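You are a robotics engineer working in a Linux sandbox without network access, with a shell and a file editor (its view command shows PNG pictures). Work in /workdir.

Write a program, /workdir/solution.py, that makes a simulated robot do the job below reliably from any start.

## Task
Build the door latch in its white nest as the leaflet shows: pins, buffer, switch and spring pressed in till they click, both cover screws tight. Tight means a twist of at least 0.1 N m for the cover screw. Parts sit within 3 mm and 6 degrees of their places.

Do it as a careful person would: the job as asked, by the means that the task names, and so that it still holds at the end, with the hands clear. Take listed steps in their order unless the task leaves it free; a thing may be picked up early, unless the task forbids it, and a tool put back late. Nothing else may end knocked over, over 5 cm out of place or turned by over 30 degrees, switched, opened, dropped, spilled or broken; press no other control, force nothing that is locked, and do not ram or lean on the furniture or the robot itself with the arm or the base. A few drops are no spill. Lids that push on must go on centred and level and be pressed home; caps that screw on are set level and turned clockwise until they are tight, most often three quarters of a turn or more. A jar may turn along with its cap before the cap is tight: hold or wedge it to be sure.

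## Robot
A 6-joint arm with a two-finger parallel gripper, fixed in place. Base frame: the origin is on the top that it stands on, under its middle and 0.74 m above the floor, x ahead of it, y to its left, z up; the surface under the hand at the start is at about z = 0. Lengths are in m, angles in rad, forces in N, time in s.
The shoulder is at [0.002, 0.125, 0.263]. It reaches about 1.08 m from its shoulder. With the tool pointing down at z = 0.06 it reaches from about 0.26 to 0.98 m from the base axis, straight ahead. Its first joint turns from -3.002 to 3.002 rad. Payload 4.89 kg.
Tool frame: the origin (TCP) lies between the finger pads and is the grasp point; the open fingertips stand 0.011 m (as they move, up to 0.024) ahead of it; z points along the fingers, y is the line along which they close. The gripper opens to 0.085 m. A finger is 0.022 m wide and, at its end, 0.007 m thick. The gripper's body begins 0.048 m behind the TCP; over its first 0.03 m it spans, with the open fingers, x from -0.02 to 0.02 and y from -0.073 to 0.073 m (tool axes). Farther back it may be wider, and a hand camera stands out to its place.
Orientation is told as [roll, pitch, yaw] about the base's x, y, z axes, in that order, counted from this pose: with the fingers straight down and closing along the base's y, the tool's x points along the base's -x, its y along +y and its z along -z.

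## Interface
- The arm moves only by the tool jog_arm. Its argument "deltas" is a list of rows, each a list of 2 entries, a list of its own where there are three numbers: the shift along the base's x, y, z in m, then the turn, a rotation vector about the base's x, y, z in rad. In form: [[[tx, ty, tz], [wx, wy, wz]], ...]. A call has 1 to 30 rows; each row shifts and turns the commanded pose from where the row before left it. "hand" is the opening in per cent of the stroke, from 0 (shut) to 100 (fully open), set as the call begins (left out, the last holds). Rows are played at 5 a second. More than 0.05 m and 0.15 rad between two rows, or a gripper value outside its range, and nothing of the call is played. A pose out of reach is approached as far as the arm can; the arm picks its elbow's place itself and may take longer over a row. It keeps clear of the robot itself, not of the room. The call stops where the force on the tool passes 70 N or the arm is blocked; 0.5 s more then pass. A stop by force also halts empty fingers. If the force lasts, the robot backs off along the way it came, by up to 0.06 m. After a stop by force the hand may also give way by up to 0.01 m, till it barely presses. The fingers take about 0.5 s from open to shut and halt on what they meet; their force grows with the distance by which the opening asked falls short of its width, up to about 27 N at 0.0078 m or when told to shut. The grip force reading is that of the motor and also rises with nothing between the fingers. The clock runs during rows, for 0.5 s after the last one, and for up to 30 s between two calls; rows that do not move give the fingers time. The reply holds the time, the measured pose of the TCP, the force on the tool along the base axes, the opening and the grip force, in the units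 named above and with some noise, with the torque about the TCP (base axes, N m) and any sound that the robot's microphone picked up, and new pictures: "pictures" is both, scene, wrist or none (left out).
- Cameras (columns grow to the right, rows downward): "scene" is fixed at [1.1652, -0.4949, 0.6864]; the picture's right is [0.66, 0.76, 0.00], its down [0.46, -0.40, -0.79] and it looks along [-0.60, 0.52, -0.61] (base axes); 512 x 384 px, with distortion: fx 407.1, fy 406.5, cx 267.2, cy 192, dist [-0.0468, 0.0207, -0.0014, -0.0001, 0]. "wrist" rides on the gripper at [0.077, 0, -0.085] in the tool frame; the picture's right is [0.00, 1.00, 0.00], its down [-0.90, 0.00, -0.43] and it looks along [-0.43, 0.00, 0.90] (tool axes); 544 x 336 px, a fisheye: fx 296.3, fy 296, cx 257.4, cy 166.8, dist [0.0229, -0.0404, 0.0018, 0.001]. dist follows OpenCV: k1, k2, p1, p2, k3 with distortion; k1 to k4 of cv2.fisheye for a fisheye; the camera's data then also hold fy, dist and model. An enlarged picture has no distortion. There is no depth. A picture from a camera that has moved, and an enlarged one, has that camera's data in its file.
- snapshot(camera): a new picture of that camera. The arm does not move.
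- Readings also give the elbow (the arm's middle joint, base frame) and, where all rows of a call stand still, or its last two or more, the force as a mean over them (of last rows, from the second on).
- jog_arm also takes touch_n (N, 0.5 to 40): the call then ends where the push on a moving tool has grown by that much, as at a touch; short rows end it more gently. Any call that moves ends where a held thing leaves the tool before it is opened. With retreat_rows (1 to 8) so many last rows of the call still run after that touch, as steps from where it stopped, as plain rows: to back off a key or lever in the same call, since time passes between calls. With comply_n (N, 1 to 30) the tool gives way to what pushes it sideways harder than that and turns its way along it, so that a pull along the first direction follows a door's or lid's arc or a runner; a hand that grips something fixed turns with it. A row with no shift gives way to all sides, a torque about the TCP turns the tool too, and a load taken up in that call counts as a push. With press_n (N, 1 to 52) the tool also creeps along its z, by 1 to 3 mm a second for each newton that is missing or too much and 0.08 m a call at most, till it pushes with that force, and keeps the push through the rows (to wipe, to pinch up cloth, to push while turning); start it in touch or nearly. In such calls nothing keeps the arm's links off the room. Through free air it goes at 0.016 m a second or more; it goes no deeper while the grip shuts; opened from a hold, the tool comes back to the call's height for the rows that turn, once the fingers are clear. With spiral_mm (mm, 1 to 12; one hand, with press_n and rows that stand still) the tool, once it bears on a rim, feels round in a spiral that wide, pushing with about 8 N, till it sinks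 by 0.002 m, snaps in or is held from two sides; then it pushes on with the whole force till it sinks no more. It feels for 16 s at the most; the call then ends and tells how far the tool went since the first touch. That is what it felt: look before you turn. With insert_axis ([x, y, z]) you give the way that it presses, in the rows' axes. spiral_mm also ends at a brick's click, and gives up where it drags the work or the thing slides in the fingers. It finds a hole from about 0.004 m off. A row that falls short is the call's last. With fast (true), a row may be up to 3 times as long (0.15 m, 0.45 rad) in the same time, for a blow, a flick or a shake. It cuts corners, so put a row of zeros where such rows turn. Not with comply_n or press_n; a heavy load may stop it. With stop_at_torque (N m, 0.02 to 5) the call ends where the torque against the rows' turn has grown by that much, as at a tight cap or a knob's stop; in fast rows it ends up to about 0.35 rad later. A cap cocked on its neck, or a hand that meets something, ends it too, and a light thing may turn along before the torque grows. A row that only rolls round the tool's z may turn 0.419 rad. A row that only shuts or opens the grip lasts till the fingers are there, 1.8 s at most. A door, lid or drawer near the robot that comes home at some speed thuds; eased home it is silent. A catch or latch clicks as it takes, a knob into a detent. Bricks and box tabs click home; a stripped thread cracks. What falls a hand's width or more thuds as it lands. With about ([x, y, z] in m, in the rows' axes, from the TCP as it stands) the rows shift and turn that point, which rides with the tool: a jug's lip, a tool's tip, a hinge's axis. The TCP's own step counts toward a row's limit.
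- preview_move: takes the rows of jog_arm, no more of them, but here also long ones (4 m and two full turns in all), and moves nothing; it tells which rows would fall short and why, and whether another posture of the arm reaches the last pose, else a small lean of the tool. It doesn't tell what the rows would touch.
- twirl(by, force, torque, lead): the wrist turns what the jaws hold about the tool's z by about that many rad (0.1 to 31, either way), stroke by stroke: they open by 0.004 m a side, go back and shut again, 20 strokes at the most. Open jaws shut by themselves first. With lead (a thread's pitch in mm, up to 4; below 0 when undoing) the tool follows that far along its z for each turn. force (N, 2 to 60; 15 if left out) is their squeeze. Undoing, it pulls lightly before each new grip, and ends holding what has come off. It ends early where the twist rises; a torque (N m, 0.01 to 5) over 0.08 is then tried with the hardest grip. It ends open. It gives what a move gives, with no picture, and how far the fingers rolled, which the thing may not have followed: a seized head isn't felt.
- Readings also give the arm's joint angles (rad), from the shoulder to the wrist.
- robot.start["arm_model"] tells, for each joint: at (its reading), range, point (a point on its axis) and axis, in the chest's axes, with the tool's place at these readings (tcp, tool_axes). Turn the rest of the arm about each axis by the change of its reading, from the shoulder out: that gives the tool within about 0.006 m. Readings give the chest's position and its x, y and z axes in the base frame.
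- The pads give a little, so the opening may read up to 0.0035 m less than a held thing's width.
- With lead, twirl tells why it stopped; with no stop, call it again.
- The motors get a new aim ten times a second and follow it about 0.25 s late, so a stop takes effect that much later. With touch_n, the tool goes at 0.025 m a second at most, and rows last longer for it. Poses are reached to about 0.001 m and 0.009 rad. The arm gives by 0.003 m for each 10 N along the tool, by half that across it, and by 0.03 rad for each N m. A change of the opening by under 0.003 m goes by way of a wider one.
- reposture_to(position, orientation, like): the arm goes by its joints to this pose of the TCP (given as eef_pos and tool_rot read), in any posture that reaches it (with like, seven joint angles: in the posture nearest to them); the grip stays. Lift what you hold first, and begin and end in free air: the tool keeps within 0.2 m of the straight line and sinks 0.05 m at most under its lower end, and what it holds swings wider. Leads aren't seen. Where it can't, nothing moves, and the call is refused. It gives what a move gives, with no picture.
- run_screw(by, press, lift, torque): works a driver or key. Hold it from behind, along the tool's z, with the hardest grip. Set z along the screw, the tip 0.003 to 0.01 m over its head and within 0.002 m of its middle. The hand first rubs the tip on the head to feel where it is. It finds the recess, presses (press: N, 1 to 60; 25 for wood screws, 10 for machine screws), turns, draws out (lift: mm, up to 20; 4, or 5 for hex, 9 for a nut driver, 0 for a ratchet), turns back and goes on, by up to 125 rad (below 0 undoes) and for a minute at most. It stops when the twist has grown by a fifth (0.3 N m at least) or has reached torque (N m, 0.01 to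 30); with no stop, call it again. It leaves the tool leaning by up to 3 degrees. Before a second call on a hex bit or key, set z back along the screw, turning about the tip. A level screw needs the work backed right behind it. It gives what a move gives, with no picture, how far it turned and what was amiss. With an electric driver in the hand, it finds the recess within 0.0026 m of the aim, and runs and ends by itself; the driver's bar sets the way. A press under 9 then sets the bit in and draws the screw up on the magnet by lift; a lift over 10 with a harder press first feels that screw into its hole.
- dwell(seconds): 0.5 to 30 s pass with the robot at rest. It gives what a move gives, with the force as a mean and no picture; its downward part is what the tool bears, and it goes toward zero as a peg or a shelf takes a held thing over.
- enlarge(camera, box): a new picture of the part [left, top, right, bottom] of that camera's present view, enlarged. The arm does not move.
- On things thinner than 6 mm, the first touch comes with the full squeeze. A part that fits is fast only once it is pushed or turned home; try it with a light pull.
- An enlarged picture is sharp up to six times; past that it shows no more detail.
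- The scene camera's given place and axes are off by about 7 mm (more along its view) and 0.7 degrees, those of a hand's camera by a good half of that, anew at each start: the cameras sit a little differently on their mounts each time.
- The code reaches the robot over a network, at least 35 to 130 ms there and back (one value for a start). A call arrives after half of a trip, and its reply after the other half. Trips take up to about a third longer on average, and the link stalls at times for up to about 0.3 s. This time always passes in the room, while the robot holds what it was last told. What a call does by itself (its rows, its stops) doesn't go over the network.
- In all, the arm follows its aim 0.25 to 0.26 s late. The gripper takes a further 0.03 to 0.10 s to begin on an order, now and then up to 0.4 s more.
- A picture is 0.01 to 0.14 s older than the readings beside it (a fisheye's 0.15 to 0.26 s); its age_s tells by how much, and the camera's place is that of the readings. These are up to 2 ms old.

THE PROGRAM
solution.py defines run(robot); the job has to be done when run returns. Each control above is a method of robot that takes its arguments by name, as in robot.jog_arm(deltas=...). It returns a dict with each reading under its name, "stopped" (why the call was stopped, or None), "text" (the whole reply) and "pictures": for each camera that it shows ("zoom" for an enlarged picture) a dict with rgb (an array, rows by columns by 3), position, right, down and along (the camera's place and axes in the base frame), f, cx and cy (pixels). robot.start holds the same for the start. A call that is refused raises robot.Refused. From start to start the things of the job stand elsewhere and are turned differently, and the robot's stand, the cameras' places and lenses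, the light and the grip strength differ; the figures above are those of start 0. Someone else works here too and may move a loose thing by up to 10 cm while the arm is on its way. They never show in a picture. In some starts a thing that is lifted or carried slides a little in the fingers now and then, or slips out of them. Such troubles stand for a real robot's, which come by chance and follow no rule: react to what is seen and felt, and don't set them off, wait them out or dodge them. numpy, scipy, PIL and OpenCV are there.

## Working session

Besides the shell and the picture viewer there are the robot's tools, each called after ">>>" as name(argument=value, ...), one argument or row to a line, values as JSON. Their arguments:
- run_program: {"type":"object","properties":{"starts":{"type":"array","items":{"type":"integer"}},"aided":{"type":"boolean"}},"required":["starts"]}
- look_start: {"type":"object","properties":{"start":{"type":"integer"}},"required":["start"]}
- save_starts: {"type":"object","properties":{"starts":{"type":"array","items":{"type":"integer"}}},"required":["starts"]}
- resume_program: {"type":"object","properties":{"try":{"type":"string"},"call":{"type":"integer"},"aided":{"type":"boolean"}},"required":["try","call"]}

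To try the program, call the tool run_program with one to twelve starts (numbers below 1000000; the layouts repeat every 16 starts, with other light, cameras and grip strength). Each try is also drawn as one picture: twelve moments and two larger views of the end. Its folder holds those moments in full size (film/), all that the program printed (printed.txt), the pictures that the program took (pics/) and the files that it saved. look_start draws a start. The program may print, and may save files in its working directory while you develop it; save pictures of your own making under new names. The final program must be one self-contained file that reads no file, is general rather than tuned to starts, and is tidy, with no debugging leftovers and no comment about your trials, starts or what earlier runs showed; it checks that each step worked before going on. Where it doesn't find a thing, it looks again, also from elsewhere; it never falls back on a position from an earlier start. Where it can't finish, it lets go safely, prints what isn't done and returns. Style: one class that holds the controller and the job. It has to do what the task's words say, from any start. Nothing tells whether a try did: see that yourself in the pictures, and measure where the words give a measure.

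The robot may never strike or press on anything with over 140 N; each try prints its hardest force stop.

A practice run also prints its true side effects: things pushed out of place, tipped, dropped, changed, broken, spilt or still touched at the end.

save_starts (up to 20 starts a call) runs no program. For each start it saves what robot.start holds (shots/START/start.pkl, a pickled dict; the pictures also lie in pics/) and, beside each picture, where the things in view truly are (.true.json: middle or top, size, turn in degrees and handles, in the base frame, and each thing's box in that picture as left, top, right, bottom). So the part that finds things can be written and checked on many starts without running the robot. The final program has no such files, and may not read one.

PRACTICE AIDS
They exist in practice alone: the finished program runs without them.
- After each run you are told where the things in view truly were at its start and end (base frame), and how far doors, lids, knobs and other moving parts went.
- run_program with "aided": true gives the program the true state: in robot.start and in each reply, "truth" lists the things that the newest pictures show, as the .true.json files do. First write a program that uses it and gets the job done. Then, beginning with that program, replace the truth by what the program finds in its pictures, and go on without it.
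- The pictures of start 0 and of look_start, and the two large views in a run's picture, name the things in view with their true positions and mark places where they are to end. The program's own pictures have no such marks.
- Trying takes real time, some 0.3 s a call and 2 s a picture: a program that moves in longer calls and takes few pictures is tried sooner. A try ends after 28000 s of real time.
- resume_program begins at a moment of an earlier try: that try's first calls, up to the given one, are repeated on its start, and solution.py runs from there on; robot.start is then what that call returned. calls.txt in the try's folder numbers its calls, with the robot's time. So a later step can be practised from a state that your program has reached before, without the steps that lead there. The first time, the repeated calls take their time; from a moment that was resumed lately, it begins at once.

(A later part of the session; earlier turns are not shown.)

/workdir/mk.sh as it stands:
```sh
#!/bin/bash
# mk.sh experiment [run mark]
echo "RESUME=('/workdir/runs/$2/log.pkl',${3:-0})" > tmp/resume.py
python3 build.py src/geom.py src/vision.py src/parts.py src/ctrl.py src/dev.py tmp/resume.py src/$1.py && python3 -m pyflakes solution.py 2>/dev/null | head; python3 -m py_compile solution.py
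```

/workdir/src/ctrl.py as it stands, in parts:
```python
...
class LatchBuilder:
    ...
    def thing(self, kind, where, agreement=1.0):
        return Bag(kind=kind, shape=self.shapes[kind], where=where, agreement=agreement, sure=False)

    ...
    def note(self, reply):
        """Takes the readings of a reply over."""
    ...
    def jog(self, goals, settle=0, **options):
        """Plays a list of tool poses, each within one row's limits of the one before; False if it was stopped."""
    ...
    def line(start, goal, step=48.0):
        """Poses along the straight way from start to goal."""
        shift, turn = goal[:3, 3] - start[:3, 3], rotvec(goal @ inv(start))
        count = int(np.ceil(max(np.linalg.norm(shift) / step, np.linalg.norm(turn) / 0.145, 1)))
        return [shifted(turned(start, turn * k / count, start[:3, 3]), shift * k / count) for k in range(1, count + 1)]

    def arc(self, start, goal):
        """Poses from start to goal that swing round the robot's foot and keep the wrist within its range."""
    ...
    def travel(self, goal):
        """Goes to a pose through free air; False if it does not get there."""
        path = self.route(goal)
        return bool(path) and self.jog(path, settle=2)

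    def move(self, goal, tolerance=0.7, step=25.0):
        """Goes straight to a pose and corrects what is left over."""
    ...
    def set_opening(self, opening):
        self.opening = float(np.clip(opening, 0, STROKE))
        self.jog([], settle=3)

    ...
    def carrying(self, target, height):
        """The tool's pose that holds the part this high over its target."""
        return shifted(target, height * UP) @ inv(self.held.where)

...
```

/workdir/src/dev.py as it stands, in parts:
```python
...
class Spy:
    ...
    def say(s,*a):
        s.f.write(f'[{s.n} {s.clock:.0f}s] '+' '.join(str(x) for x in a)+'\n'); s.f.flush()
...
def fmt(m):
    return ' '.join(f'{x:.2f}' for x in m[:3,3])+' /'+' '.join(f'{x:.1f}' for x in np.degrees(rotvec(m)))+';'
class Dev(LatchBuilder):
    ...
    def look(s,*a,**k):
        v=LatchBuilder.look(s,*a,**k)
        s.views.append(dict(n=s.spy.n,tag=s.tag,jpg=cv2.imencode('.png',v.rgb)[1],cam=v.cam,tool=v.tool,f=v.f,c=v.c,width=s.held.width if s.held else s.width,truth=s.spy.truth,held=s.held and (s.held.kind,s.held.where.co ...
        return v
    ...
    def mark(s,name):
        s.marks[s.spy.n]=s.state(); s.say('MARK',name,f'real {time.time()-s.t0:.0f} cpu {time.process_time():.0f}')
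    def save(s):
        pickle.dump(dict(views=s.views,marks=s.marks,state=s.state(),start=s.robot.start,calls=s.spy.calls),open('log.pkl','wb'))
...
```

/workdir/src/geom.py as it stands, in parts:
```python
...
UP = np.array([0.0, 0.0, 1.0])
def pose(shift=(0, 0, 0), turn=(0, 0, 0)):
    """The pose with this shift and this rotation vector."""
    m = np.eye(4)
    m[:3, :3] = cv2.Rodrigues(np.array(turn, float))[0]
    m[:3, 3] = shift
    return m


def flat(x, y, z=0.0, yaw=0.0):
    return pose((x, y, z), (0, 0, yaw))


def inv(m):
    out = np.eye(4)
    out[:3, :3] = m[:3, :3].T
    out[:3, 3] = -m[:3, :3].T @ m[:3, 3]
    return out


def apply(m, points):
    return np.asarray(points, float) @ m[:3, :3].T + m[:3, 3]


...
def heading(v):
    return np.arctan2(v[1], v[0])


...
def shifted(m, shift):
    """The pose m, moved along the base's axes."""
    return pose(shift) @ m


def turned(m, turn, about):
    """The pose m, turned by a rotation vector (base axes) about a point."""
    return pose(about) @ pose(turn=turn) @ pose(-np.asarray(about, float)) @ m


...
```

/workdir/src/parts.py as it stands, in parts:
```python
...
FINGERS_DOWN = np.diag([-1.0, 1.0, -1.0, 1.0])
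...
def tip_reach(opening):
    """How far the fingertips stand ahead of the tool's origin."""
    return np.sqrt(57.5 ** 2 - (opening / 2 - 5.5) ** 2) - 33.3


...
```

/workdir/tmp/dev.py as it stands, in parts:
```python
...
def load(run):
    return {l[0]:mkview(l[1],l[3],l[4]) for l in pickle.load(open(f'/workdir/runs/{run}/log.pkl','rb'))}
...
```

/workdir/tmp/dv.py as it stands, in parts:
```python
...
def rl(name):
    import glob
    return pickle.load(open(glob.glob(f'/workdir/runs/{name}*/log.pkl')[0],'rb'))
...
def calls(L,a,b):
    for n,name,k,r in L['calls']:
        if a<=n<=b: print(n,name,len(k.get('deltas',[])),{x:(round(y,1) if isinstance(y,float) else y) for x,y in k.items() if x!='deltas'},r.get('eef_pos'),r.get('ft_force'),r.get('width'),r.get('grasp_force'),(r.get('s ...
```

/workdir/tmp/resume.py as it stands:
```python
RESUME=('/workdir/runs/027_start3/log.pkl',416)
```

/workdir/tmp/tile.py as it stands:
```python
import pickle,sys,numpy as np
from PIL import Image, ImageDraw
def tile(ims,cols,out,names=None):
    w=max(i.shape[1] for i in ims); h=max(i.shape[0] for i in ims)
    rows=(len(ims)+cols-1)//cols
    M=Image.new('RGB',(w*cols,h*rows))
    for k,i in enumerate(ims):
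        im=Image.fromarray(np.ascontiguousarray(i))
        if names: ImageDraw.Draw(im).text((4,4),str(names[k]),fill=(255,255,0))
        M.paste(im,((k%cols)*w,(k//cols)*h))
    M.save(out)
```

```bash
cd /workdir && cat $(ls -d runs/* | tail -1)/trace.txt | grep -v "stopped in row" | cut -c1-320
```

```text
[420 760s] cover ('466.76 290.06 45.90 /-0.1 -0.3 -74.8;', [-0.8, 0.4, -3.0], [0.01, 0.04, 0.0], None, 7)
[421 762s]     18 ('467.23 290.12 46.10 /-0.2 -0.2 -74.8;', [-1.5, -1.2, 16.0], [-0.12, 0.32, 0.01], None, 12)
[422 762s]     [(' screw', [0.448, 0.298, 0.048], 19.0, 0, None, None), (' shaft', [0.467, 0.29, 0.095], None, None, [0.467, 0.29, 0.046], -0.0)]
[433 777s] 45deg ('447.86 297.97 54.10 /0.1 0.2 -30.1;', [0.7, -0.3, -3.2], [0.01, 0.0, 0.01], None, 30)
[434 779s]     15 ('447.45 298.10 54.01 /-0.1 0.4 -30.1;', [-1.2, -1.0, 11.3], [-0.1, 0.25, 0.01], None, 34)
[435 779s]     [(' screw', [0.448, 0.298, 0.048], 19.0, 0, None, None), (' shaft', [0.448, 0.298, 0.103], None, None, [0.448, 0.298, 0.054], 0.0)]
[440 786s] off2 ('448.27 297.92 54.61 /-0.1 0.3 -30.4;', [-0.4, 1.0, -2.7], [-0.04, 0.19, -0.02], None, 44)
[441 788s]     15 ('447.68 298.18 53.83 /-0.4 0.7 -30.4;', [-2.0, -1.2, 11.9], [-0.26, 0.52, 0.01], None, 48)
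[442 788s]     [(' screw', [0.448, 0.298, 0.048], 18.0, 0, None, None), (' shaft', [0.448, 0.298, 0.103], None, None, [0.448, 0.298, 0.054], 0.0)]
[450 891s]     run_screw {'by': 60, 'press': 20, 'lift': 4, 'torque': 0.5} | turned: 0.0 / stopped: the bit has found no recess F [0.1, -0.7, -2.8] w 0.045
[450 891s] ('449.49 295.30 57.40 /-0.2 -0.6 -30.5;', [0.1, -0.7, -2.8], [-0.02, 0.0, 0.01], None, 200)
[451 891s]     [(' screw', [0.448, 0.298, 0.048], 18.0, 0, None, None), (' shaft', [0.449, 0.295, 0.106], None, None, [0.449, 0.295, 0.057], 0.0)]
```

```bash
cd /workdir && python3 - <<'E'
import pickle
S=pickle.load(open('shots/3/start.pkl','rb')); print(S['arm_model']['range'])
E
grep -v "stopped in row" runs/026_start3/trace.txt | cut -c1-130 | grep -v screw
cat > src/x_f.py <<'E'
def run(robot):
    b=Dev(robot); say=b.say
    def tr(k): return [(t['name'][-6:],t['centre'],t.get('yaw'),t.get('tilt'),t.get('pivot'),t.get('now')) for t in b.spy.truth or [] if any(x in t['name'] for x in k) and t['centre'][0]<0.53]
    def rd(): return (fmt(b.tool@b.held.where),b.force.tolist(),b.reply['torque'],b.reply['joint angles'][-1],b.reply.get('heard'),round(time.time()-b.t0))
    try:
        top=b.tgt[:3,3]; t=b.tgt
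        def spin(total,**k):
            n=int(abs(total)/0.14)+1; t=b.tool@b.held.where; p=t[:3,3]
            return b.jog([turned(b.tool,(0,0,total*i/n),p) for i in range(1,n+1)],2,**k)
        say(rd()); spin(np.pi/2); say(rd())
        for k in range(3):
            t=shifted(flat(0,0,0,heading((b.tool@b.held.where)[:3,0])),top)
            b.move(b.carrying(t,3),0.7)
            b.jog([],6,press_n=10); say(k,'in',rd())
            spin(-np.pi*1.25,press_n=10); say(k,'turned',rd()); b.look([top,top+20*UP],10); say('   ',tr(['shaft','cover screw']))
            b.move(shifted(b.tool,7*UP)); spin(np.pi*1.25);b.look([top,top+20*UP],10); say('   ',tr(['shaft','cover screw']))
        t=shifted(flat(0,0,0,heading((b.tool@b.held.where)[:3,0])),top-1.9*UP)
        b.move(b.carrying(t,6),0.5); b.mark('started')
        r=b.note(b.robot.run_screw(by=60,press=12,lift=4,torque=0.5)); say(rd()); b.look([top,top+20*UP],10); say('   ',tr(['shaft','cover screw']))
    except Exception:
        say(traceback.format_exc())
    b.save()
E
./mk.sh x_f 027_start3 416
```

```text
[[-2.96706, 2.96706], [-1.65806, 1.95477], [0.0, 0.0], [0.03491, 2.86234], [-1.15192, 4.76475], [-2.96706, 2.96706], [-3.05433, 3.05433]]
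[419 756s] ('447.00 298.33 61.49 /0.3 0.2 14.9;', [0.3, -0.1, -2.4], [-0.01, 0.01, 0.02], 42.1, 25.6, 5)
[420 758s] ('447.66 297.94 53.29 /0.1 0.1 15.2;', [-0.3, 0.6, -1.8], [0.09, 0.01, -0.01], 42.1, 26.2, 7)
[422 761s] 0 ('448.18 298.16 53.19 /0.0 0.2 -3.2;', [-0.9, -0.9, 10.0], [-0.11, 0.17, -0.02], 42.1, 26.1, 13)
[424 763s] 1 ('448.10 297.75 53.09 /0.0 0.1 -21.4;', [0.8, -0.2, 9.5], [0.02, 0.12, 0.0], 42.1, 26.6, 18)
[426 765s] 2 ('447.93 297.59 53.09 /-0.0 0.3 -39.5;', [-1.2, -0.2, 8.5], [0.05, 0.18, 0.0], 42.1, 25.8, 23)
[428 766s] 3 ('447.93 297.60 52.99 /-0.2 0.2 -57.9;', [-0.9, -0.6, 9.5], [-0.09, 0.2, 0.0], 42.1, 26.1, 27)
[430 768s] 4 ('448.19 297.33 52.99 /0.0 0.0 -76.4;', [-0.3, -0.8, 8.8], [0.01, 0.12, -0.04], 42.1, 26.0, 32)
[432 770s] 5 ('447.69 297.37 52.89 /-0.2 0.2 -94.5;', [-0.3, -0.3, 8.8], [0.03, 0.17, -0.01], 42.1, 26.5, 37)
```

>>> resume_program(
  try="027_start3",
  call=416,
  aided=true,
)

```text
start 3: the program ran to its end; ended at 927 s after 44 calls; force stops 0; side effects: dl driver power is still touched; picture: runs/029_start3/film.png
truly, at the start (base frame, m): latch frame middle [0.364, 0.047, 0.012], turned -175.0 degrees; latch claw middle [0.413, 0.166, 0.008], turned -23.0 degrees; latch pawl middle [0.15, 0.338, 0.008], turned -10.0 degrees; release lever middle [0.238, 0.303, 0.01], turned 52.0 degrees; latch cover middle [0.359, 0.342, 0.009], turned 27.0 degrees; pivot pin middle [0.552, 0.155, 0.015], turned 24.0 degrees; pivot pin middle [0.486, 0.451, 0.015], turned 134.0 degrees; rubber buffer middle [0.583, 0.399, 0.009], turned 121.0 degrees; micro switch middle [0.515, 0.376, 0.008], turned -60.0 degrees; pawl spring middle [0.741, 0.145, 0.007], turned -165.0 degrees; cover screw middle [0.788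, 0.121, 0.008], turned 6.0 degrees; leaflet middle [0.56, 0.601, 0.133], turned 0.0 degrees
truly, at the end (base frame, m): latch frame middle [0.5, 0.27, 0.032], turned 0.0 degrees; latch claw middle [0.487, 0.262, 0.034], turned 1.0 degrees; latch pawl middle [0.523, 0.263, 0.034], turned -2.0 degrees; release lever middle [0.549, 0.269, 0.046], turned -1.0 degrees; latch cover middle [0.5, 0.279, 0.051], turned 0.0 degrees; pivot pin middle [0.474, 0.262, 0.035], turned -19.0 degrees; pivot pin middle [0.528, 0.28, 0.035], turned 118.0 degrees; pawl spring middle [0.543, 0.256, 0.028], turned 0.0 degrees; cover screw middle [0.448, 0.298, 0.046], turned 64.0 degrees; cover screw middle [0.546, 0.298, 0.05], turned -120.0 degrees; electric cross screwdriver middle [0.448, 0.298, 0.208], turned 15.0 degrees; way bar (green end pushed in: it drives in; red: o middle [0.449, 0.294, 0.158], slid to 0.005 (shut -0.005, open 0.005); electric cross screwdriver shaft middle [0.449, 0.299, 0.104], turned to 0.0 degrees (shut 0.0, open 360.0); leaflet middle [0.56, 0.601, 0.133], turned 0.0 degrees; tool block middle [0.721, 0.412, 0.035], turned -18.0 degrees
truly, parts that move: way bar (green end pushed in: it drives in; red: o slides from -5 (shut) to 5 (open) mm: 5 at the start, 5 to 5 on the way, 5 at the end; electric cross screwdriver shaft turns from 0 (shut) to 360 (open) degrees: 0 at the start, 0 to 0 on the way, 0 at the end
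```

```bash
cd /workdir && cat $(ls -d runs/* | tail -1)/trace.txt | grep -v "stopped in row" | cut -c1-220
```

```text
[417 756s] ('447.65 297.91 76.20 /-0.3 0.2 -75.5;', [0.1, 0.2, -3.5], [0.0, 0.0, -0.01], 0.126, None, 2)
[418 760s] ('447.40 298.55 76.50 /-0.3 -0.0 14.7;', [-0.2, 0.0, -3.8], [0.0, 0.02, 0.02], -1.438, None, 6)
[421 764s] 0 in ('447.61 298.12 53.01 /-0.1 0.4 14.7;', [-1.7, -0.1, 7.2], [-0.14, 0.2, 0.02], -1.445, None, 11)
[423 771s] 0 turned ('447.74 297.73 52.40 /-0.2 0.1 149.7;', [0.3, -1.5, 5.4], [-0.26, 0.03, 0.01], 2.477, None, 29)
[424 771s]     [(' screw', [0.448, 0.298, 0.047], 154.0, 0, None, None), (' shaft', [0.448, 0.298, 0.101], None, None, [0.448, 0.298, 0.052], 0.0)]
[430 782s]     [(' screw', [0.448, 0.298, 0.047], 154.0, 0, None, None), (' shaft', [0.447, 0.295, 0.109], None, None, [0.447, 0.295, 0.06], 0.0)]
[433 787s] 1 in ('448.13 298.20 53.30 /-0.1 0.2 14.7;', [-0.7, 0.1, 8.0], [-0.07, 0.27, 0.02], -1.443, None, 52)
[435 794s] 1 turned ('447.57 298.05 52.80 /0.0 0.2 149.9;', [-2.3, -1.5, 7.4], [-0.31, 0.26, 0.03], 2.471, None, 73)
[436 794s]     [(' screw', [0.448, 0.298, 0.047], -68.0, 0, None, None), (' shaft', [0.448, 0.298, 0.102], None, None, [0.448, 0.298, 0.053], 0.0)]
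[442 805s]     [(' screw', [0.448, 0.298, 0.047], -68.0, 0, None, None), (' shaft', [0.447, 0.299, 0.109], None, None, [0.447, 0.299, 0.06], 0.0)]
[446 810s] 2 in ('448.10 297.89 52.00 /-0.2 0.1 14.7;', [0.1, -0.6, 6.5], [-0.14, 0.15, -0.03], -1.445, None, 98)
[448 818s] 2 turned ('447.13 298.36 51.30 /0.1 -0.0 150.1;', [-0.4, -0.6, 6.3], [-0.1, 0.05, 0.03], 2.47, None, 119)
[449 818s]     [(' screw', [0.448, 0.298, 0.046], 65.0, 0, None, None), (' shaft', [0.448, 0.298, 0.1], None, None, [0.448, 0.298, 0.051], 0.0)]
[454 828s]     [(' screw', [0.448, 0.298, 0.046], 64.0, 0, None, None), (' shaft', [0.448, 0.299, 0.107], None, None, [0.447, 0.299, 0.057], 0.0)]
[458 833s] MARK started real 135 cpu 2
[459 927s]     run_screw {'by': 60, 'press': 12, 'lift': 4, 'torque': 0.5} | turned: 0.0 / stopped: the bit has found no recess F [-0.1, -0.4, -3.5] w 0.0447
[459 927s] ('450.17 299.06 55.73 /0.3 -1.2 14.8;', [-0.1, -0.4, -3.5], [0.02, 0.0, 0.02], -1.447, None, 281)
[460 927s]     [(' screw', [0.448, 0.298, 0.046], 64.0, 0, None, None), (' shaft', [0.449, 0.299, 0.104], None, None, [0.45, 0.299, 0.055], 0.0)]
```

```bash
cd /workdir && cat > src/x_h.py <<'E'
def run(robot):
    b=Dev(robot); say=b.say
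    S=pickle.load(open('/workdir/runs/010_start3/log.pkl','rb'))['marks'][27]
    b.mount=S['mount']; b.grey=S['grey']
    for k,w in S['fixed'].items(): b.fixed[k]=b.thing(k,w)
    def tr(k): return [(t['name'][-6:],t['centre'],t.get('yaw'),t.get('tilt'),t.get('pivot'),t.get('now')) for t in b.spy.truth or [] if any(x in t['name'] for x in k)]
    def rd(): return (fmt(b.tool@b.held.where) if b.held else fmt(b.tool),b.force.tolist(),b.reply['torque'],b.width,b.reply['grasp_force'],b.reply.get('heard'),round(time.time()-b.t0))
    try:
        D=flat(722.39,413.56,0,np.radians(-18.17)); drv=D@pose((0,0,6),(0.008,-0.002,0))
        g=drv@flat(0,0,220-50,0)@FINGERS_DOWN@pose((0,0,-tip_reach(42))); b.opening=70
        say(b.travel(shifted(g,100*UP)))
        b.move(shifted(g,75*UP)); say(b.jog(b.line(b.tool,g,8),2,touch_n=5)); b.move(g)
        b.set_opening(40); b.set_opening(0); say(rd())
        b.fixed['driver']=b.thing('block',D); b.held=Bag(kind='bit',shape=b.shapes['bit'],where=inv(b.tool)@drv,width=42,reading=b.width)
        b.jog([],8,press_n=16); say('in block',rd()); b.look([apply(drv,(0,0,100))],40); say(tr(['shaft']))
        b.jog(b.line(b.tool,shifted(g,90*UP),8),2); say(rd())
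        t=flat(788,121,16,-0.5)
        b.jog(b.arc(b.tool,b.carrying(t,80)),2); b.move(b.carrying(t,20)); b.look([t[:3,3]],20); say(tr(['shaft','cover screw']))
        b.move(b.carrying(t,5),0.4); b.mark('over')
        r=b.note(b.robot.run_screw(by=60,press=6,lift=18,torque=0.5)); say(rd()); b.look([t[:3,3]],30); say('   ',tr(['shaft','cover screw']))
    except Exception:
        say(traceback.format_exc())
    b.save()
E
./mk.sh x_h
```

```text
(no output)
```

>>> run_program(
  starts=[3],
  aided=true,
)

```text
start 3: the program ran to its end; ended at 137 s after 22 calls; force stops 0; side effects: dl driver power is still touched; picture: runs/030_start3/film.png
truly, at the start (base frame, m): latch frame middle [0.364, 0.047, 0.012], turned -175.0 degrees; latch claw middle [0.413, 0.166, 0.008], turned -23.0 degrees; latch pawl middle [0.15, 0.338, 0.008], turned -10.0 degrees; release lever middle [0.238, 0.303, 0.01], turned 52.0 degrees; latch cover middle [0.359, 0.342, 0.009], turned 27.0 degrees; pivot pin middle [0.552, 0.155, 0.015], turned 24.0 degrees; pivot pin middle [0.486, 0.451, 0.015], turned 134.0 degrees; rubber buffer middle [0.583, 0.399, 0.009], turned 121.0 degrees; micro switch middle [0.515, 0.376, 0.008], turned -60.0 degrees; pawl spring middle [0.741, 0.145, 0.007], turned -165.0 degrees; cover screw middle [0.788, 0.121, 0.008], turned 6.0 degrees; leaflet middle [0.56, 0.601, 0.133], turned 0.0 degrees
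truly, at the end (base frame, m): latch frame middle [0.364, 0.047, 0.012], turned -175.0 degrees; latch claw middle [0.413, 0.166, 0.008], turned -23.0 degrees; release lever middle [0.238, 0.303, 0.01], turned 52.0 degrees; latch cover middle [0.359, 0.342, 0.009], turned 27.0 degrees; pivot pin middle [0.552, 0.155, 0.015], turned 24.0 degrees; pivot pin middle [0.486, 0.451, 0.015], turned 134.0 degrees; rubber buffer middle [0.583, 0.399, 0.009], turned 121.0 degrees; micro switch middle [0.515, 0.376, 0.008], turned -60.0 degrees; pawl spring middle [0.741, 0.145, 0.007], turned -165.0 degrees; cover screw middle [0.787, 0.121, 0.008], turned -33.0 degrees; cover screw middle [0.581, 0.354, 0.008], turned -15.0 degrees; electric cross screwdriver middle [0.788, 0.12, 0.206], turned -95.0 degrees; way bar (green end pushed in: it drives in; red: o middle [0.783, 0.12, 0.156], slid to 0.005 (shut -0.005, open 0.005); electric cross screwdriver shaft middle [0.788, 0.12, 0.102], turned to 0.0 degrees (shut 0.0, open 360.0); tool block middle [0.721, 0.413, 0.035], turned -18.0 degrees
truly, parts that move: way bar (green end pushed in: it drives in; red: o slides from -5 (shut) to 5 (open) mm: 5 at the start, 5 to 5 on the way, 5 at the end; electric cross screwdriver shaft turns from 0 (shut) to 360 (open) degrees: 0 at the start, 0 to 0 on the way, 0 at the end
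```

```bash
cd /workdir && cat $(ls -d runs/* | tail -1)/trace.txt | grep -v "stopped in row" | cut -c1-260
```

```text
[1 5s] True
[4 11s] True
[10 19s] ('722.00 412.80 198.00 /-28.5 -177.6 -1.1;', [0.5, -0.4, 0.6], [-0.02, -0.01, -0.03], 42.3, 25.7, None, 12)
[11 21s] in block ('722.49 413.66 5.90 /0.3 -0.1 -18.2;', [-1.3, -1.3, 15.3], [-0.14, 0.27, -0.02], 42.3, 25.7, None, 14)
[12 21s] [(' shaft', [0.723, 0.413, 0.055], None, None, [0.722, 0.413, 0.006], 0.0)]
[13 24s] ('721.87 411.53 87.21 /0.2 -0.6 -18.2;', [0.0, 0.5, -3.3], [0.01, -0.01, 0.0], 42.3, 26.3, None, 18)
[17 30s] [(' screw', [0.788, 0.121, 0.008], 6.0, 0, None, None), (' shaft', [0.788, 0.121, 0.085], None, None, [0.788, 0.121, 0.036], 0.0)]
[20 34s] MARK over real 27 cpu 1
[21 136s]     run_screw {'by': 60, 'press': 6, 'lift': 18, 'torque': 0.5} | turned: 0.0 / stopped: nothing hangs on the bit F [0.0, -0.5, -2.8] w 0.0423
[21 136s] ('787.84 119.69 53.20 /-0.1 -0.3 -94.5;', [0.0, -0.5, -2.8], [-0.03, -0.01, 0.02], 42.3, 25.8, None, 116)
[22 136s]     [(' screw', [0.787, 0.121, 0.008], -33.0, 0, None, None), (' shaft', [0.788, 0.12, 0.102], None, None, [0.788, 0.12, 0.053], 0.0)]
```

```bash
cd /workdir && cut -c1-330 runs/021_start3/trace.txt; python3 - <<'E'
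import sys; sys.path.insert(0,'tmp')
from dv import *
L=rl('021')
for v in L['views']:
    print(v['n'],[(t['centre'],t['yaw'],t['tilt']) for t in v['truth'] if t['name']=='cover screw'])
calls(L,378,387)
E
echo; grep -v "stopped in row" runs/019_start3/trace.txt | cut -c1-260 | head -20;  grep -v "stopped in row" runs/020_start3/trace.txt | cut -c1-200 | head -24
```

```text
[368 658s] plan screw 580.99 354.09 -0.04 /-0.0 -0.0 1.5; 24 (3.6, '0.00 0.00 37.50 /0.0 180.0 0.0;', 20) 4.4
[374 674s] pick True 10.8
[376 677s] hold -0.10 0.24 0.03 /0.3 -0.9 0.0; 0.7930761026315134
[381 684s]     jog_arm {'touch_n': 5} | stopped in row 8: the force on the tool changed by as much as was asked; the commanded pose now lies on the row's line, as far along as the tool got F [-0.2, 0.1, 1.2] w 0.0108
[382 688s]     jog_arm {'press_n': 7, 'spiral_mm': 3, 'insert_axis': [0, 0, -1]} | the tool went since the first touch: [0.0004, -0.0007, -0.0003] / stopped in row 3: it sank and bears again, or is held from two sides; the commanded pose is now the measured one F [-0.9, 1.9, 1.3] w 0.0108
[382 688s] lower True -0.19 -0.02 5.40 /0.4 -0.2 0.1; [-0.9  1.9  1.3] False
[385 691s] [{'name': 'cover screw', 'centre': [0.448, 0.298, 0.048], 'yaw': 19.0, 'tilt': 0, 'foot_top_z': [0.04, 0.056]}, {'name': 'cover screw', 'centre': [0.552, 0.298, 0.048], 'yaw': -30.0, 'tilt': 0, 'foot_top_z': [0.04, 0.056]}]
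[385 691s] MARK screws real 46 cpu 7
[385 691s] 722.19 413.91 -0.00 /0.0 0.0 161.9;
[395 710s] [{'name': 'electric cross screwdriver', 'centre': [0.722, 0.412, 0.159], 'yaw': -18.0, 'tilt': 0, 'foot_top_z': [0.092, 0.226]}, {'name': 'way bar (green end pushed in: it drives in; red: o', 'centre': [0.72, 0.408, 0.108], 'moves': 'slides', 'axis': [-0.31, -0.95, -0.01], 'now': 0.005, 'shut_open': [-0.005, 0.005]}, 
[395 710s] MARK seen real 65 cpu 7
366 [([0.448, 0.298, 0.048], 19.0, 0), ([0.581, 0.354, 0.008], -15.0, 0)]
368 [([0.448, 0.298, 0.048], 19.0, 0), ([0.581, 0.354, 0.008], -15.0, 0)]
370 [([0.448, 0.298, 0.048], 19.0, 0), ([0.581, 0.354, 0.008], -15.0, 0)]
376 [([0.448, 0.298, 0.048], 19.0, 0), ([0.552, 0.298, 0.067], -31.0, 1)]
385 [([0.448, 0.298, 0.048], 19.0, 0), ([0.552, 0.298, 0.048], -30.0, 0)]
387 [([0.448, 0.298, 0.048], 19.0, 0)]
389 [([0.448, 0.298, 0.048], 19.0, 0)]
391 [([0.448, 0.298, 0.048], 19.0, 0)]
393 [([0.448, 0.298, 0.048], 19.0, 0)]
395 [([0.448, 0.298, 0.048], 19.0, 0)]
378 jog_arm 3 {'hand': 0.0} [0.5524, 0.2966, 0.0894] [-0.6, 0.1, 0.2] 0.0108 26.6  
379 jog_arm 3 {'hand': 0.0} [0.5524, 0.2984, 0.0893] [-0.2, -0.1, 0.0] 0.0108 27.0  
380 jog_arm 3 {'hand': 0.0} [0.5522, 0.2982, 0.0903] [-0.3, 0.2, -0.7] 0.0108 26.2  
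381 jog_arm 11 {'hand': 0.0, 'touch_n': 5} [0.5518, 0.2981, 0.0774] [-0.2, 0.1, 1.2] 0.0108 27.2 stopped in row 8: the force on the tool  
382 jog_arm 3 {'hand': 0.0, 'press_n': 7, 'spiral_mm': 3, 'insert_axis': [0, 0, -1]} [0.5522, 0.2975, 0.077] [-0.9, 1.9, 1.3] 0.0108 27.2 stopped in row 3: it sank and bears agai 
383 jog_arm 3 {'hand': 18.2} [0.5521, 0.2975, 0.0769] [0.7, 0.0, -0.5] 0.0154 0.0  
384 jog_arm 6 {'hand': 18.2} [0.5522, 0.2976, 0.1171] [-0.5, -0.2, -0.5] 0.0154 0.0  
385 enlarge 0 {'camera': 'wrist', 'box': [204, 137, 284, 217]} None None None None  
386 jog_arm 11 {'hand': 70.6} [0.6303, 0.4218, 0.2788] [-0.6, -0.7, 0.6] 0.06 0.0  
387 enlarge 0 {'camera': 'wrist', 'box': [138, 0, 377, 239]} None None None None  

[362 647s] roll [0.354, 0.401, 0.0, 2.189, 2.573, 1.531, 0.086] 448.20 297.10 76.90 /24.1 -176.9 -3.1;
[365 649s] 448.20 298.60 76.70 /-24.1 178.3 0.2; [([0.448, 0.298, 0.048], [0.04, 0.056], 19.0, 0)]
[366 696s]     twirl {'by': 12.6, 'force': 15, 'torque': 0.2, 'lead': 1.0} | fingers rolled: 12.601 / strokes: 6 F [0.3, -1.1, -0.3] w 0.0176
[366 696s] clock: 696.2 / eef_pos: [0.4478, 0.298, 0.0747] / tool_rot: [-0.005, 0.0, 0.235] / ft_force: [0.3, -1.1, -0.3] / mean force: [0.05, 0.04, -0.13] / torque: [0.02, -0.02, 0.02] / width: 0.0176 / grasp_force: 0.0 / joint angles: [0.38, 0.408, 0.0, 2.19
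[366 696s] dict_keys(['stopped', 'clock', 'eef_pos', 'tool_rot', 'ft_force', 'mean force', 'torque', 'width', 'grasp_force', 'joint angles', 'elbow', 'chest position', 'chest axes', 'fingers rolled', 'strokes'])
[367 696s] 447.80 298.00 74.70 /-21.1 178.7 -0.4; [([0.448, 0.298, 0.046], [0.038, 0.054], 17.0, 0)]
[368 743s]     twirl {'by': 12.6, 'force': 15, 'torque': 0.2, 'lead': 1.0} | fingers rolled: 12.601 / strokes: 6 F [0.4, 0.5, 0.1] w 0.0176
[368 743s] clock: 743.0 / eef_pos: [0.4487, 0.298, 0.0719] / tool_rot: [-0.011, 0.002, 0.202] / ft_force: [0.4, 0.5, 0.1] / mean force: [-0.05, 0.04, 0.36] / torque: [0.02, -0.01, -0.01] / width: 0.0176 / grasp_force: 0.0 / joint angles: [0.382, 0.417, 0.0, 2.
[368 743s] dict_keys(['stopped', 'clock', 'eef_pos', 'tool_rot', 'ft_force', 'mean force', 'torque', 'width', 'grasp_force', 'joint angles', 'elbow', 'chest position', 'chest axes', 'fingers rolled', 'strokes'])
[369 743s] 448.70 298.00 71.90 /18.1 -179.0 1.0; [([0.448, 0.298, 0.044], [0.036, 0.052], 15.0, 0)]
[370 798s]     twirl {'by': 12.6, 'force': 15, 'torque': 0.2, 'lead': 1.0} | fingers rolled: 12.601 / strokes: 8 F [-1.1, 0.0, 0.0] w 0.0176
[370 798s] clock: 798.4 / eef_pos: [0.4478, 0.2981, 0.0717] / tool_rot: [-0.014, 0.003, 0.166] / ft_force: [-1.1, 0.0, 0.0] / mean force: [-0.09, 0.14, -0.32] / torque: [0.03, 0.05, -0.02] / width: 0.0176 / grasp_force: 0.0 / joint angles: [0.386, 0.419, 0.0, 
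[370 798s] dict_keys(['stopped', 'clock', 'eef_pos', 'tool_rot', 'ft_force', 'mean force', 'torque', 'width', 'grasp_force', 'joint angles', 'elbow', 'chest position', 'chest axes', 'fingers rolled', 'strokes'])
[371 798s] 447.80 298.10 71.70 /14.9 -179.3 1.3; [([0.448, 0.298, 0.042], [0.034, 0.05], 8.0, 0)]
[372 812s]     twirl {'by': 12.6, 'force': 15, 'torque': 0.2, 'lead': 1.0} | fingers rolled: 0.367 / strokes: 1 / stopped: the grip shut on nothing F [0.0, 0.9, 0.3] w 0.0
[372 812s] clock: 812.4 / eef_pos: [0.4465, 0.2989, 0.074] / tool_rot: [-0.014, -0.007, -0.29] / ft_force: [0.0, 0.9, 0.3] / mean force: [0.47, 0.25, 0.66] / torque: [0.01, -0.01, 0.02] / width: 0.0 / grasp_force: 22.1 / joint angles: [0.387, 0.412, 0.0, 2.19,
[372 812s] dict_keys(['stopped', 'clock', 'eef_pos', 'tool_rot', 'ft_force', 'mean force', 'torque', 'width', 'grasp_force', 'joint angles', 'elbow', 'chest position', 'chest axes', 'fingers rolled', 'strokes'])
[373 812s] 446.50 298.90 74.00 /26.0 177.8 -1.3; [([0.448, 0.298, 0.042], [0.034, 0.05], 8.0, 0)]
[374 815s]     twirl {'by': 12.6, 'force': 15, 'torque': 0.2, 'lead': 1.0} | fingers rolled: 0.0 / strokes: 0 / stopped: the jaws are shut, and hold nothing F [-0.2, 0.0, -0.5] w 0.0
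[374 815s] clock: 814.6 / eef_pos: [0.4466, 0.2989, 0.074] / tool_rot: [-0.014, -0.007, -0.29] / ft_force: [-0.2, 0.0, -0.5] / mean force: [-0.17, 0.0, 0.51] / torque: [-0.02, -0.03, -0.02] / width: 0.0 / grasp_force: 22.1 / joint angles: [0.387, 0.412, 0.0, 2
[367 656s] grip ('448.20 298.20 70.50 /162.8 -75.9 0.1;', array([-1.4, -1.7,  0.5]), [-0.01, 0.06, 0.01], 10.8, 26.7, -1.888, 13)
[368 664s] turned True ('448.00 298.20 70.40 /136.3 117.2 -0.8;', array([ 0.4, -5.7,  0.2]), [-0.02, 0.01, 0.01], 10.5, 26.6, 2.105, 34)
[373 677s] grip ('447.70 298.70 70.50 /163.3 -75.5 -0.1;', array([-0.8, -1.8,  0.8]), [-0.02, 0.02, 0.0], 11.0, 27.1, -1.897, 46)
[374 686s] turned True ('448.00 297.50 70.70 /-136.8 -117.0 0.3;', array([ 0.4, -0.8,  0. ]), [0.01, 0.0, 0.0], 11.0, 26.6, 2.103, 68)
[381 701s] grip ('447.90 298.30 71.60 /-162.9 76.2 0.6;', array([-0.4,  0.5,  0.2]), [0.01, 0.01, 0.0], 10.8, 26.7, -1.894, 75)
[382 708s] turned True ('447.70 297.70 70.60 /136.5 117.0 0.3;', array([ 0.4,  0. , -0.2]), [-0.03, -0.02, -0.04], 10.8, 26.8, 2.101, 87)
[389 722s] grip ('447.40 298.40 71.10 /162.9 -75.9 0.0;', array([0.5, 0.7, 0.3]), [-0.03, 0.01, 0.01], 10.6, 26.7, -1.89, 100)
[390 729s] turned True ('447.80 297.60 70.50 /137.0 116.2 -0.7;', array([ 1.5, -5.8,  0.2]), [-0.11, -0.05, 0.0], 10.6, 26.5, 2.117, 112)
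[397 743s] grip ('448.10 297.70 71.90 /163.0 -75.6 0.3;', array([-0.2,  1. ,  0.5]), [0.01, 0.0, 0.0], 11.0, 27.0, -1.894, 120)
[398 750s] turned True ('448.40 298.50 71.10 /-137.3 -116.2 -0.1;', array([-0.5, -0.5,  3.5]), [0.04, 0.0, 0.01], 11.0, 26.7, 2.114, 132)
[405 764s] grip ('448.20 298.00 71.40 /163.1 -75.6 -0.3;', array([ 0.6,  0.3, -0.6]), [0.06, -0.01, -0.03], 10.200000000000001, 27.0, -1.895, 149)
[406 771s] turned True ('448.00 298.60 70.50 /136.9 116.6 -0.3;', array([ 3.4, -2.1,  0.5]), [0.03, -0.07, -0.01], 10.200000000000001, 27.1, 2.112, 162)
[411 782s] grip ('448.00 297.50 71.00 /-162.9 75.7 0.4;', array([-1.5, -2. , -0.6]), [-0.02, 0.01, 0.01], 10.7, 26.9, -1.899, 178)
[412 789s] turned True ('448.00 298.00 70.70 /136.8 116.5 -0.2;', array([ 0.3, -4.9,  0.9]), [-0.15, 0.01, 0.01], 9.9, 26.5, 2.112, 189)
[419 803s] grip ('447.80 298.60 70.40 /-163.1 75.9 0.2;', array([ 0. , -0.8,  0.3]), [-0.06, -0.06, -0.02], 10.6, 27.1, -1.895, 199)
[420 810s] turned True ('448.50 297.90 70.40 /137.2 116.4 -0.6;', array([-2.4, -1.8, -0.5]), [-0.05, 0.03, 0.0], 10.6, 26.9, 2.114, 215)
[427 825s] grip ('448.40 297.90 70.50 /163.4 -75.3 0.2;', array([ 0.3, -0.5,  0.6]), [0.0, 0.01, 0.0], 10.4, 26.9, -1.899, 228)
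[428 832s] turned True ('448.40 298.20 70.30 /137.0 116.7 -0.4;', array([-0.2, -0.6,  0.3]), [-0.02, 0.0, 0.0], 10.4, 27.2, 2.108, 247)
[434 844s] grip ('448.30 298.20 71.10 /163.2 -75.6 0.1;', array([-1.3, -0.9,  0.8]), [-0.01, 0.03, 0.0], 10.3, 26.7, -1.897, 259)
[435 849s] turned False ('448.60 298.40 70.60 /-20.6 -178.8 0.4;', array([-0.2,  0.3,  0.2]), [0.01, 0.03, -0.06], 10.3, 26.6, 0.609, 268)
[435 849s] MARK snug real 268 cpu 1
[436 850s] still ('448.60 298.40 70.60 /-20.2 -178.8 0.6;', array([-0.3,  0.7, -0.1]), [-0.03, -0.05, -0.03], 10.3, 26.3, 0.606, 271)
[442 858s] [([0.448, 0.298, 0.042], [0.034, 0.05], 13.0, 0)]
[443 860s] pressed ('448.90 298.00 70.20 /-106.8 144.6 0.0;', array([-0.3, -0.5,  2.5]), [-0.06, 0.0, -0.03], 16.9, 0.0, -0.895, 279)
```

```bash
cd /workdir && ls runs/021_start3/film runs/021_start3/pics | tr '\n' ' '; python3 - <<'E'
import cv2,glob,numpy as np
fs=sorted(glob.glob('runs/021_start3/film/*.png')); print([cv2.imread(f).shape for f in fs][:2], cv2.imread('runs/021_start3/film.png').shape)
im=cv2.imread('runs/021_start3/film.png'); h=im.shape[0]
cv2.imwrite('tmp/a.png',im[int(h*0.55):])
E
```

```text
runs/021_start3/film: 00_641s.png 01_641s.png 02_641s.png 03_677s.png 04_677s.png 05_677s.png 06_677s.png 07_677s.png 08_677s.png 09_710s.png 10_710s.png 11_710s.png  runs/021_start3/pics: 419_zoom.json 419_zoom.png 421_zoom.json 421_zoom.png 423_zoom.json 423_zoom.png 430_zoom.json 430_zoom.png 439_zoom.json 439_zoom.png 441_zoom.json 441_zoom.png 443_zoom.json 443_zoom.png 445_zoom.json 445_zoom.png 447_zoom.json 447_zoom.png 449_zoom.json 449_zoom.png [(400, 640, 3), (400, 640, 3)] (1000, 1280, 3)
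```

View /workdir/tmp/a.png

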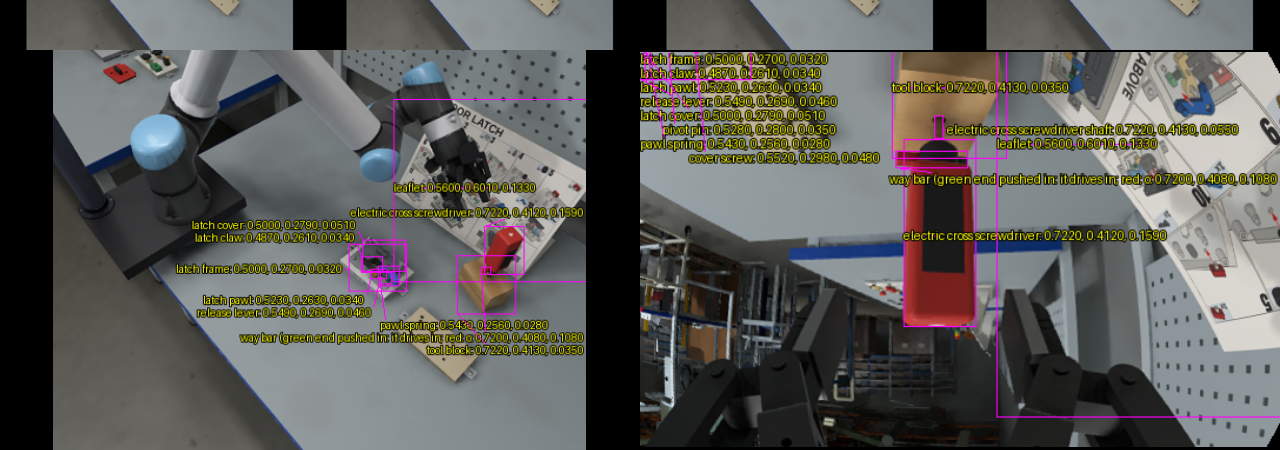

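```bash
cd /workdir && tail -16 runs/021_start3/calls.txt | cut -c1-110; echo; sed -n '378,399p' runs/027_start3/calls.txt | cut -c1-110
```

```text
380 681.5 s jog_arm
381 683.7 s jog_arm
382 687.9 s jog_arm
383 689.3 s jog_arm
384 691.1 s jog_arm
385 691.2 s enlarge
386 694.5 s jog_arm
387 694.5 s enlarge
388 697.0 s jog_arm
389 697.1 s enlarge
390 702.1 s jog_arm
391 702.2 s enlarge
392 705.9 s jog_arm
393 706.0 s enlarge
394 709.5 s jog_arm
395 709.5 s enlarge

378 679.2 s jog_arm
379 680.3 s jog_arm
380 681.5 s jog_arm
381 683.7 s jog_arm
382 687.9 s jog_arm
383 689.3 s jog_arm
384 691.1 s jog_arm
385 691.2 s enlarge
386 694.5 s jog_arm
387 694.5 s enlarge
388 697.0 s jog_arm
389 697.1 s enlarge
390 702.1 s jog_arm
391 702.2 s enlarge
392 705.9 s jog_arm
393 706.0 s enlarge
394 709.5 s jog_arm
395 722.4 s enlarge
396 723.9 s jog_arm
397 727.2 s jog_arm
398 727.3 s enlarge
399 731.2 s jog_arm
```

```bash
cd /workdir && cat > src/x_f.py <<'E'
def run(robot):
    b=Dev(robot); say=b.say
    def tr(k): return [(t['centre'],t.get('foot_top_z'),t.get('yaw'),t.get('now')) for t in b.spy.truth or [] if any(x in t['name'] for x in k) and t['centre'][0]<0.53]
    def rd(): return (fmt(b.tool@b.held.where),b.force.tolist(),b.reply['torque'],b.reply['joint angles'][-1],b.width,b.reply.get('heard'),round(time.time()-b.t0))
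    try:
        top=b.tgt[:3,3]; yaw0=heading((b.tool@b.held.where)[:3,0])+np.radians(49)
        def at(yaw,z): return shifted(flat(0,0,0,yaw),(*top[:2],z))@inv(b.held.where)
        def sweep(y0,y1,z0,z1,step):
            n=int(abs(y1-y0)/step)+1; return [at(y0+(y1-y0)*i/n,z0+(z1-z0)*i/n) for i in range(1,n+1)]
        z=51.3; S=1.5*np.pi
        b.move(at(yaw0,z+6))
        for k in range(5):
            b.jog([at(yaw0,z+2),at(yaw0,z-1.5),at(yaw0,z-1.5)]+sweep(yaw0,yaw0-S,z-1.5,z-2.25,0.4),2,fast=True,stop_at_torque=0.08); say(k,rd()); z-=0.75
            b.jog([at(yaw0-S,z+5)]*3+sweep(yaw0-S,yaw0,z+5,z+5,0.4),2,fast=True); say('   back',rd())
        b.look([top,top+20*UP],10); say('   ',tr(['shaft','cover screw'])); b.mark('nearly')
        b.jog([at(yaw0,z+2)]);b.jog([],6,press_n=12); say(rd())
        t=b.tool; p=(b.tool@b.held.where)[:3,3]
        b.jog([turned(t,(0,0,-0.1*i),p) for i in range(1,46)][:28],2,press_n=12,stop_at_torque=0.07); say(rd()); b.look([top,top+20*UP],10); say('   ',tr(['shaft','cover screw']))
        for k in range(12):
            t=b.tool; p=(b.tool@b.held.where)[:3,3]
            b.jog([turned(t,(0,0,-0.05),p)],3,press_n=12); say(k,rd())
            if abs(b.reply['torque'][2])>0.3: break
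        b.look([top,top+20*UP],10); say('   ',tr(['shaft','cover screw']))
    except Exception:
        say(traceback.format_exc())
    b.save()
E
./mk.sh x_f 029_start3 458
```

```text
(no output)
```

>>> resume_program(
  try="029_start3",
  call=458,
  aided=true,
)

```text
start 3: the program ran to its end; ended at 847 s after 7 calls; force stops 0; side effects: dl driver power is still touched; picture: runs/031_start3/film.png
truly, at the start (base frame, m): latch frame middle [0.364, 0.047, 0.012], turned -175.0 degrees; latch claw middle [0.413, 0.166, 0.008], turned -23.0 degrees; latch pawl middle [0.15, 0.338, 0.008], turned -10.0 degrees; release lever middle [0.238, 0.303, 0.01], turned 52.0 degrees; latch cover middle [0.359, 0.342, 0.009], turned 27.0 degrees; pivot pin middle [0.552, 0.155, 0.015], turned 24.0 degrees; pivot pin middle [0.486, 0.451, 0.015], turned 134.0 degrees; rubber buffer middle [0.583, 0.399, 0.009], turned 121.0 degrees; micro switch middle [0.515, 0.376, 0.008], turned -60.0 degrees; pawl spring middle [0.741, 0.145, 0.007], turned -165.0 degrees; cover screw middle [0.788, 0.121, 0.008], turned 6.0 degrees; leaflet middle [0.56, 0.601, 0.133], turned 0.0 degrees
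truly, at the end (base frame, m): latch frame middle [0.5, 0.27, 0.032], turned 0.0 degrees; latch claw middle [0.487, 0.262, 0.034], turned 0.0 degrees; latch pawl middle [0.523, 0.263, 0.034], turned -2.0 degrees; release lever middle [0.549, 0.269, 0.046], turned -2.0 degrees; latch cover middle [0.5, 0.279, 0.051], turned 0.0 degrees; pivot pin middle [0.474, 0.262, 0.035], turned -19.0 degrees; pivot pin middle [0.528, 0.28, 0.035], turned 117.0 degrees; pawl spring middle [0.543, 0.256, 0.028], turned 0.0 degrees; cover screw middle [0.546, 0.298, 0.05], turned -121.0 degrees; electric cross screwdriver middle [0.448, 0.298, 0.203], turned 64.0 degrees; way bar (green end pushed in: it drives in; red: o middle [0.453, 0.296, 0.153], slid to 0.005 (shut -0.005, open 0.005); electric cross screwdriver shaft middle [0.448, 0.298, 0.099], turned to 0.0 degrees (shut 0.0, open 360.0); leaflet middle [0.56, 0.601, 0.133], turned 0.0 degrees; tool block middle [0.721, 0.412, 0.035], turned -18.0 degrees
truly, parts that move: way bar (green end pushed in: it drives in; red: o slides from -5 (shut) to 5 (open) mm: 5 at the start, 5 to 5 on the way, 5 at the end; electric cross screwdriver shaft turns from 0 (shut) to 360 (open) degrees: 0 at the start, 0 to 0 on the way, 0 at the end
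```

```bash
cd /workdir; cat $(ls -d runs/* | tail -1)/trace.txt | cut -c1-200
```

```text
[462 842s] 0 ('447.66 297.56 50.70 /0.0 0.1 153.9;', [0.0, 0.7, 1.6], [0.05, -0.05, -0.03], 2.4, 44.8, None, 16)
[463 846s]    back ('448.14 299.08 53.20 /-0.1 0.1 63.6;', [-0.8, 0.5, -3.0], [-0.01, 0.02, 0.02], -2.299, 44.8, None, 21)
[464 847s]     jog_arm {'fast': True, 'stop_at_torque': 0.08} | stopped in row 3: the torque grew by the amount asked; the commanded pose is now the measured one F [0.1, -0.7, -2.6] w 0.0448
[464 847s] 1 ('447.99 298.44 50.70 /0.3 -0.1 64.0;', [0.1, -0.7, -2.6], [0.01, 0.03, 0.0], -2.313, 44.8, None, 23)
[464 847s] Traceback (most recent call last):
  File "solution.py", line 1489, in run
    b.jog([at(yaw0-S,z+5)]*3+sweep(yaw0-S,yaw0,z+5,z+5,0.4),2,fast=True); say('   back',rd())
    ~~~~~^^^^^^^^^^^^^^^^^^^^^^^^^^^^^^^^^^^^^^^^^^^^^^^^^^^^^^^^^^^^^^^
  File "solution.py", line 855, in jog
    self.note(self.robot.jog_arm(deltas=rows[first:first + 30], hand=self.opening / STROKE * 100, **options))
              ~~~~~~~~~~~~~~~~~~^^^^^^^^^^^^^^^^^^^^^^^^^^^^^^^^^^^^^^^^^^^^^^^^^^^^^^^^^^^^^^^^^^^^^^^^^^^^
  File "solution.py", line 1420, in call
    r=getattr(s.r,name)(**k); s.n+=1; s.clock=r.get('clock',s.clock)
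           ~~~~~~~~~~~~^^
Refused: row 1 steps farther than a row can; nothing moved
```

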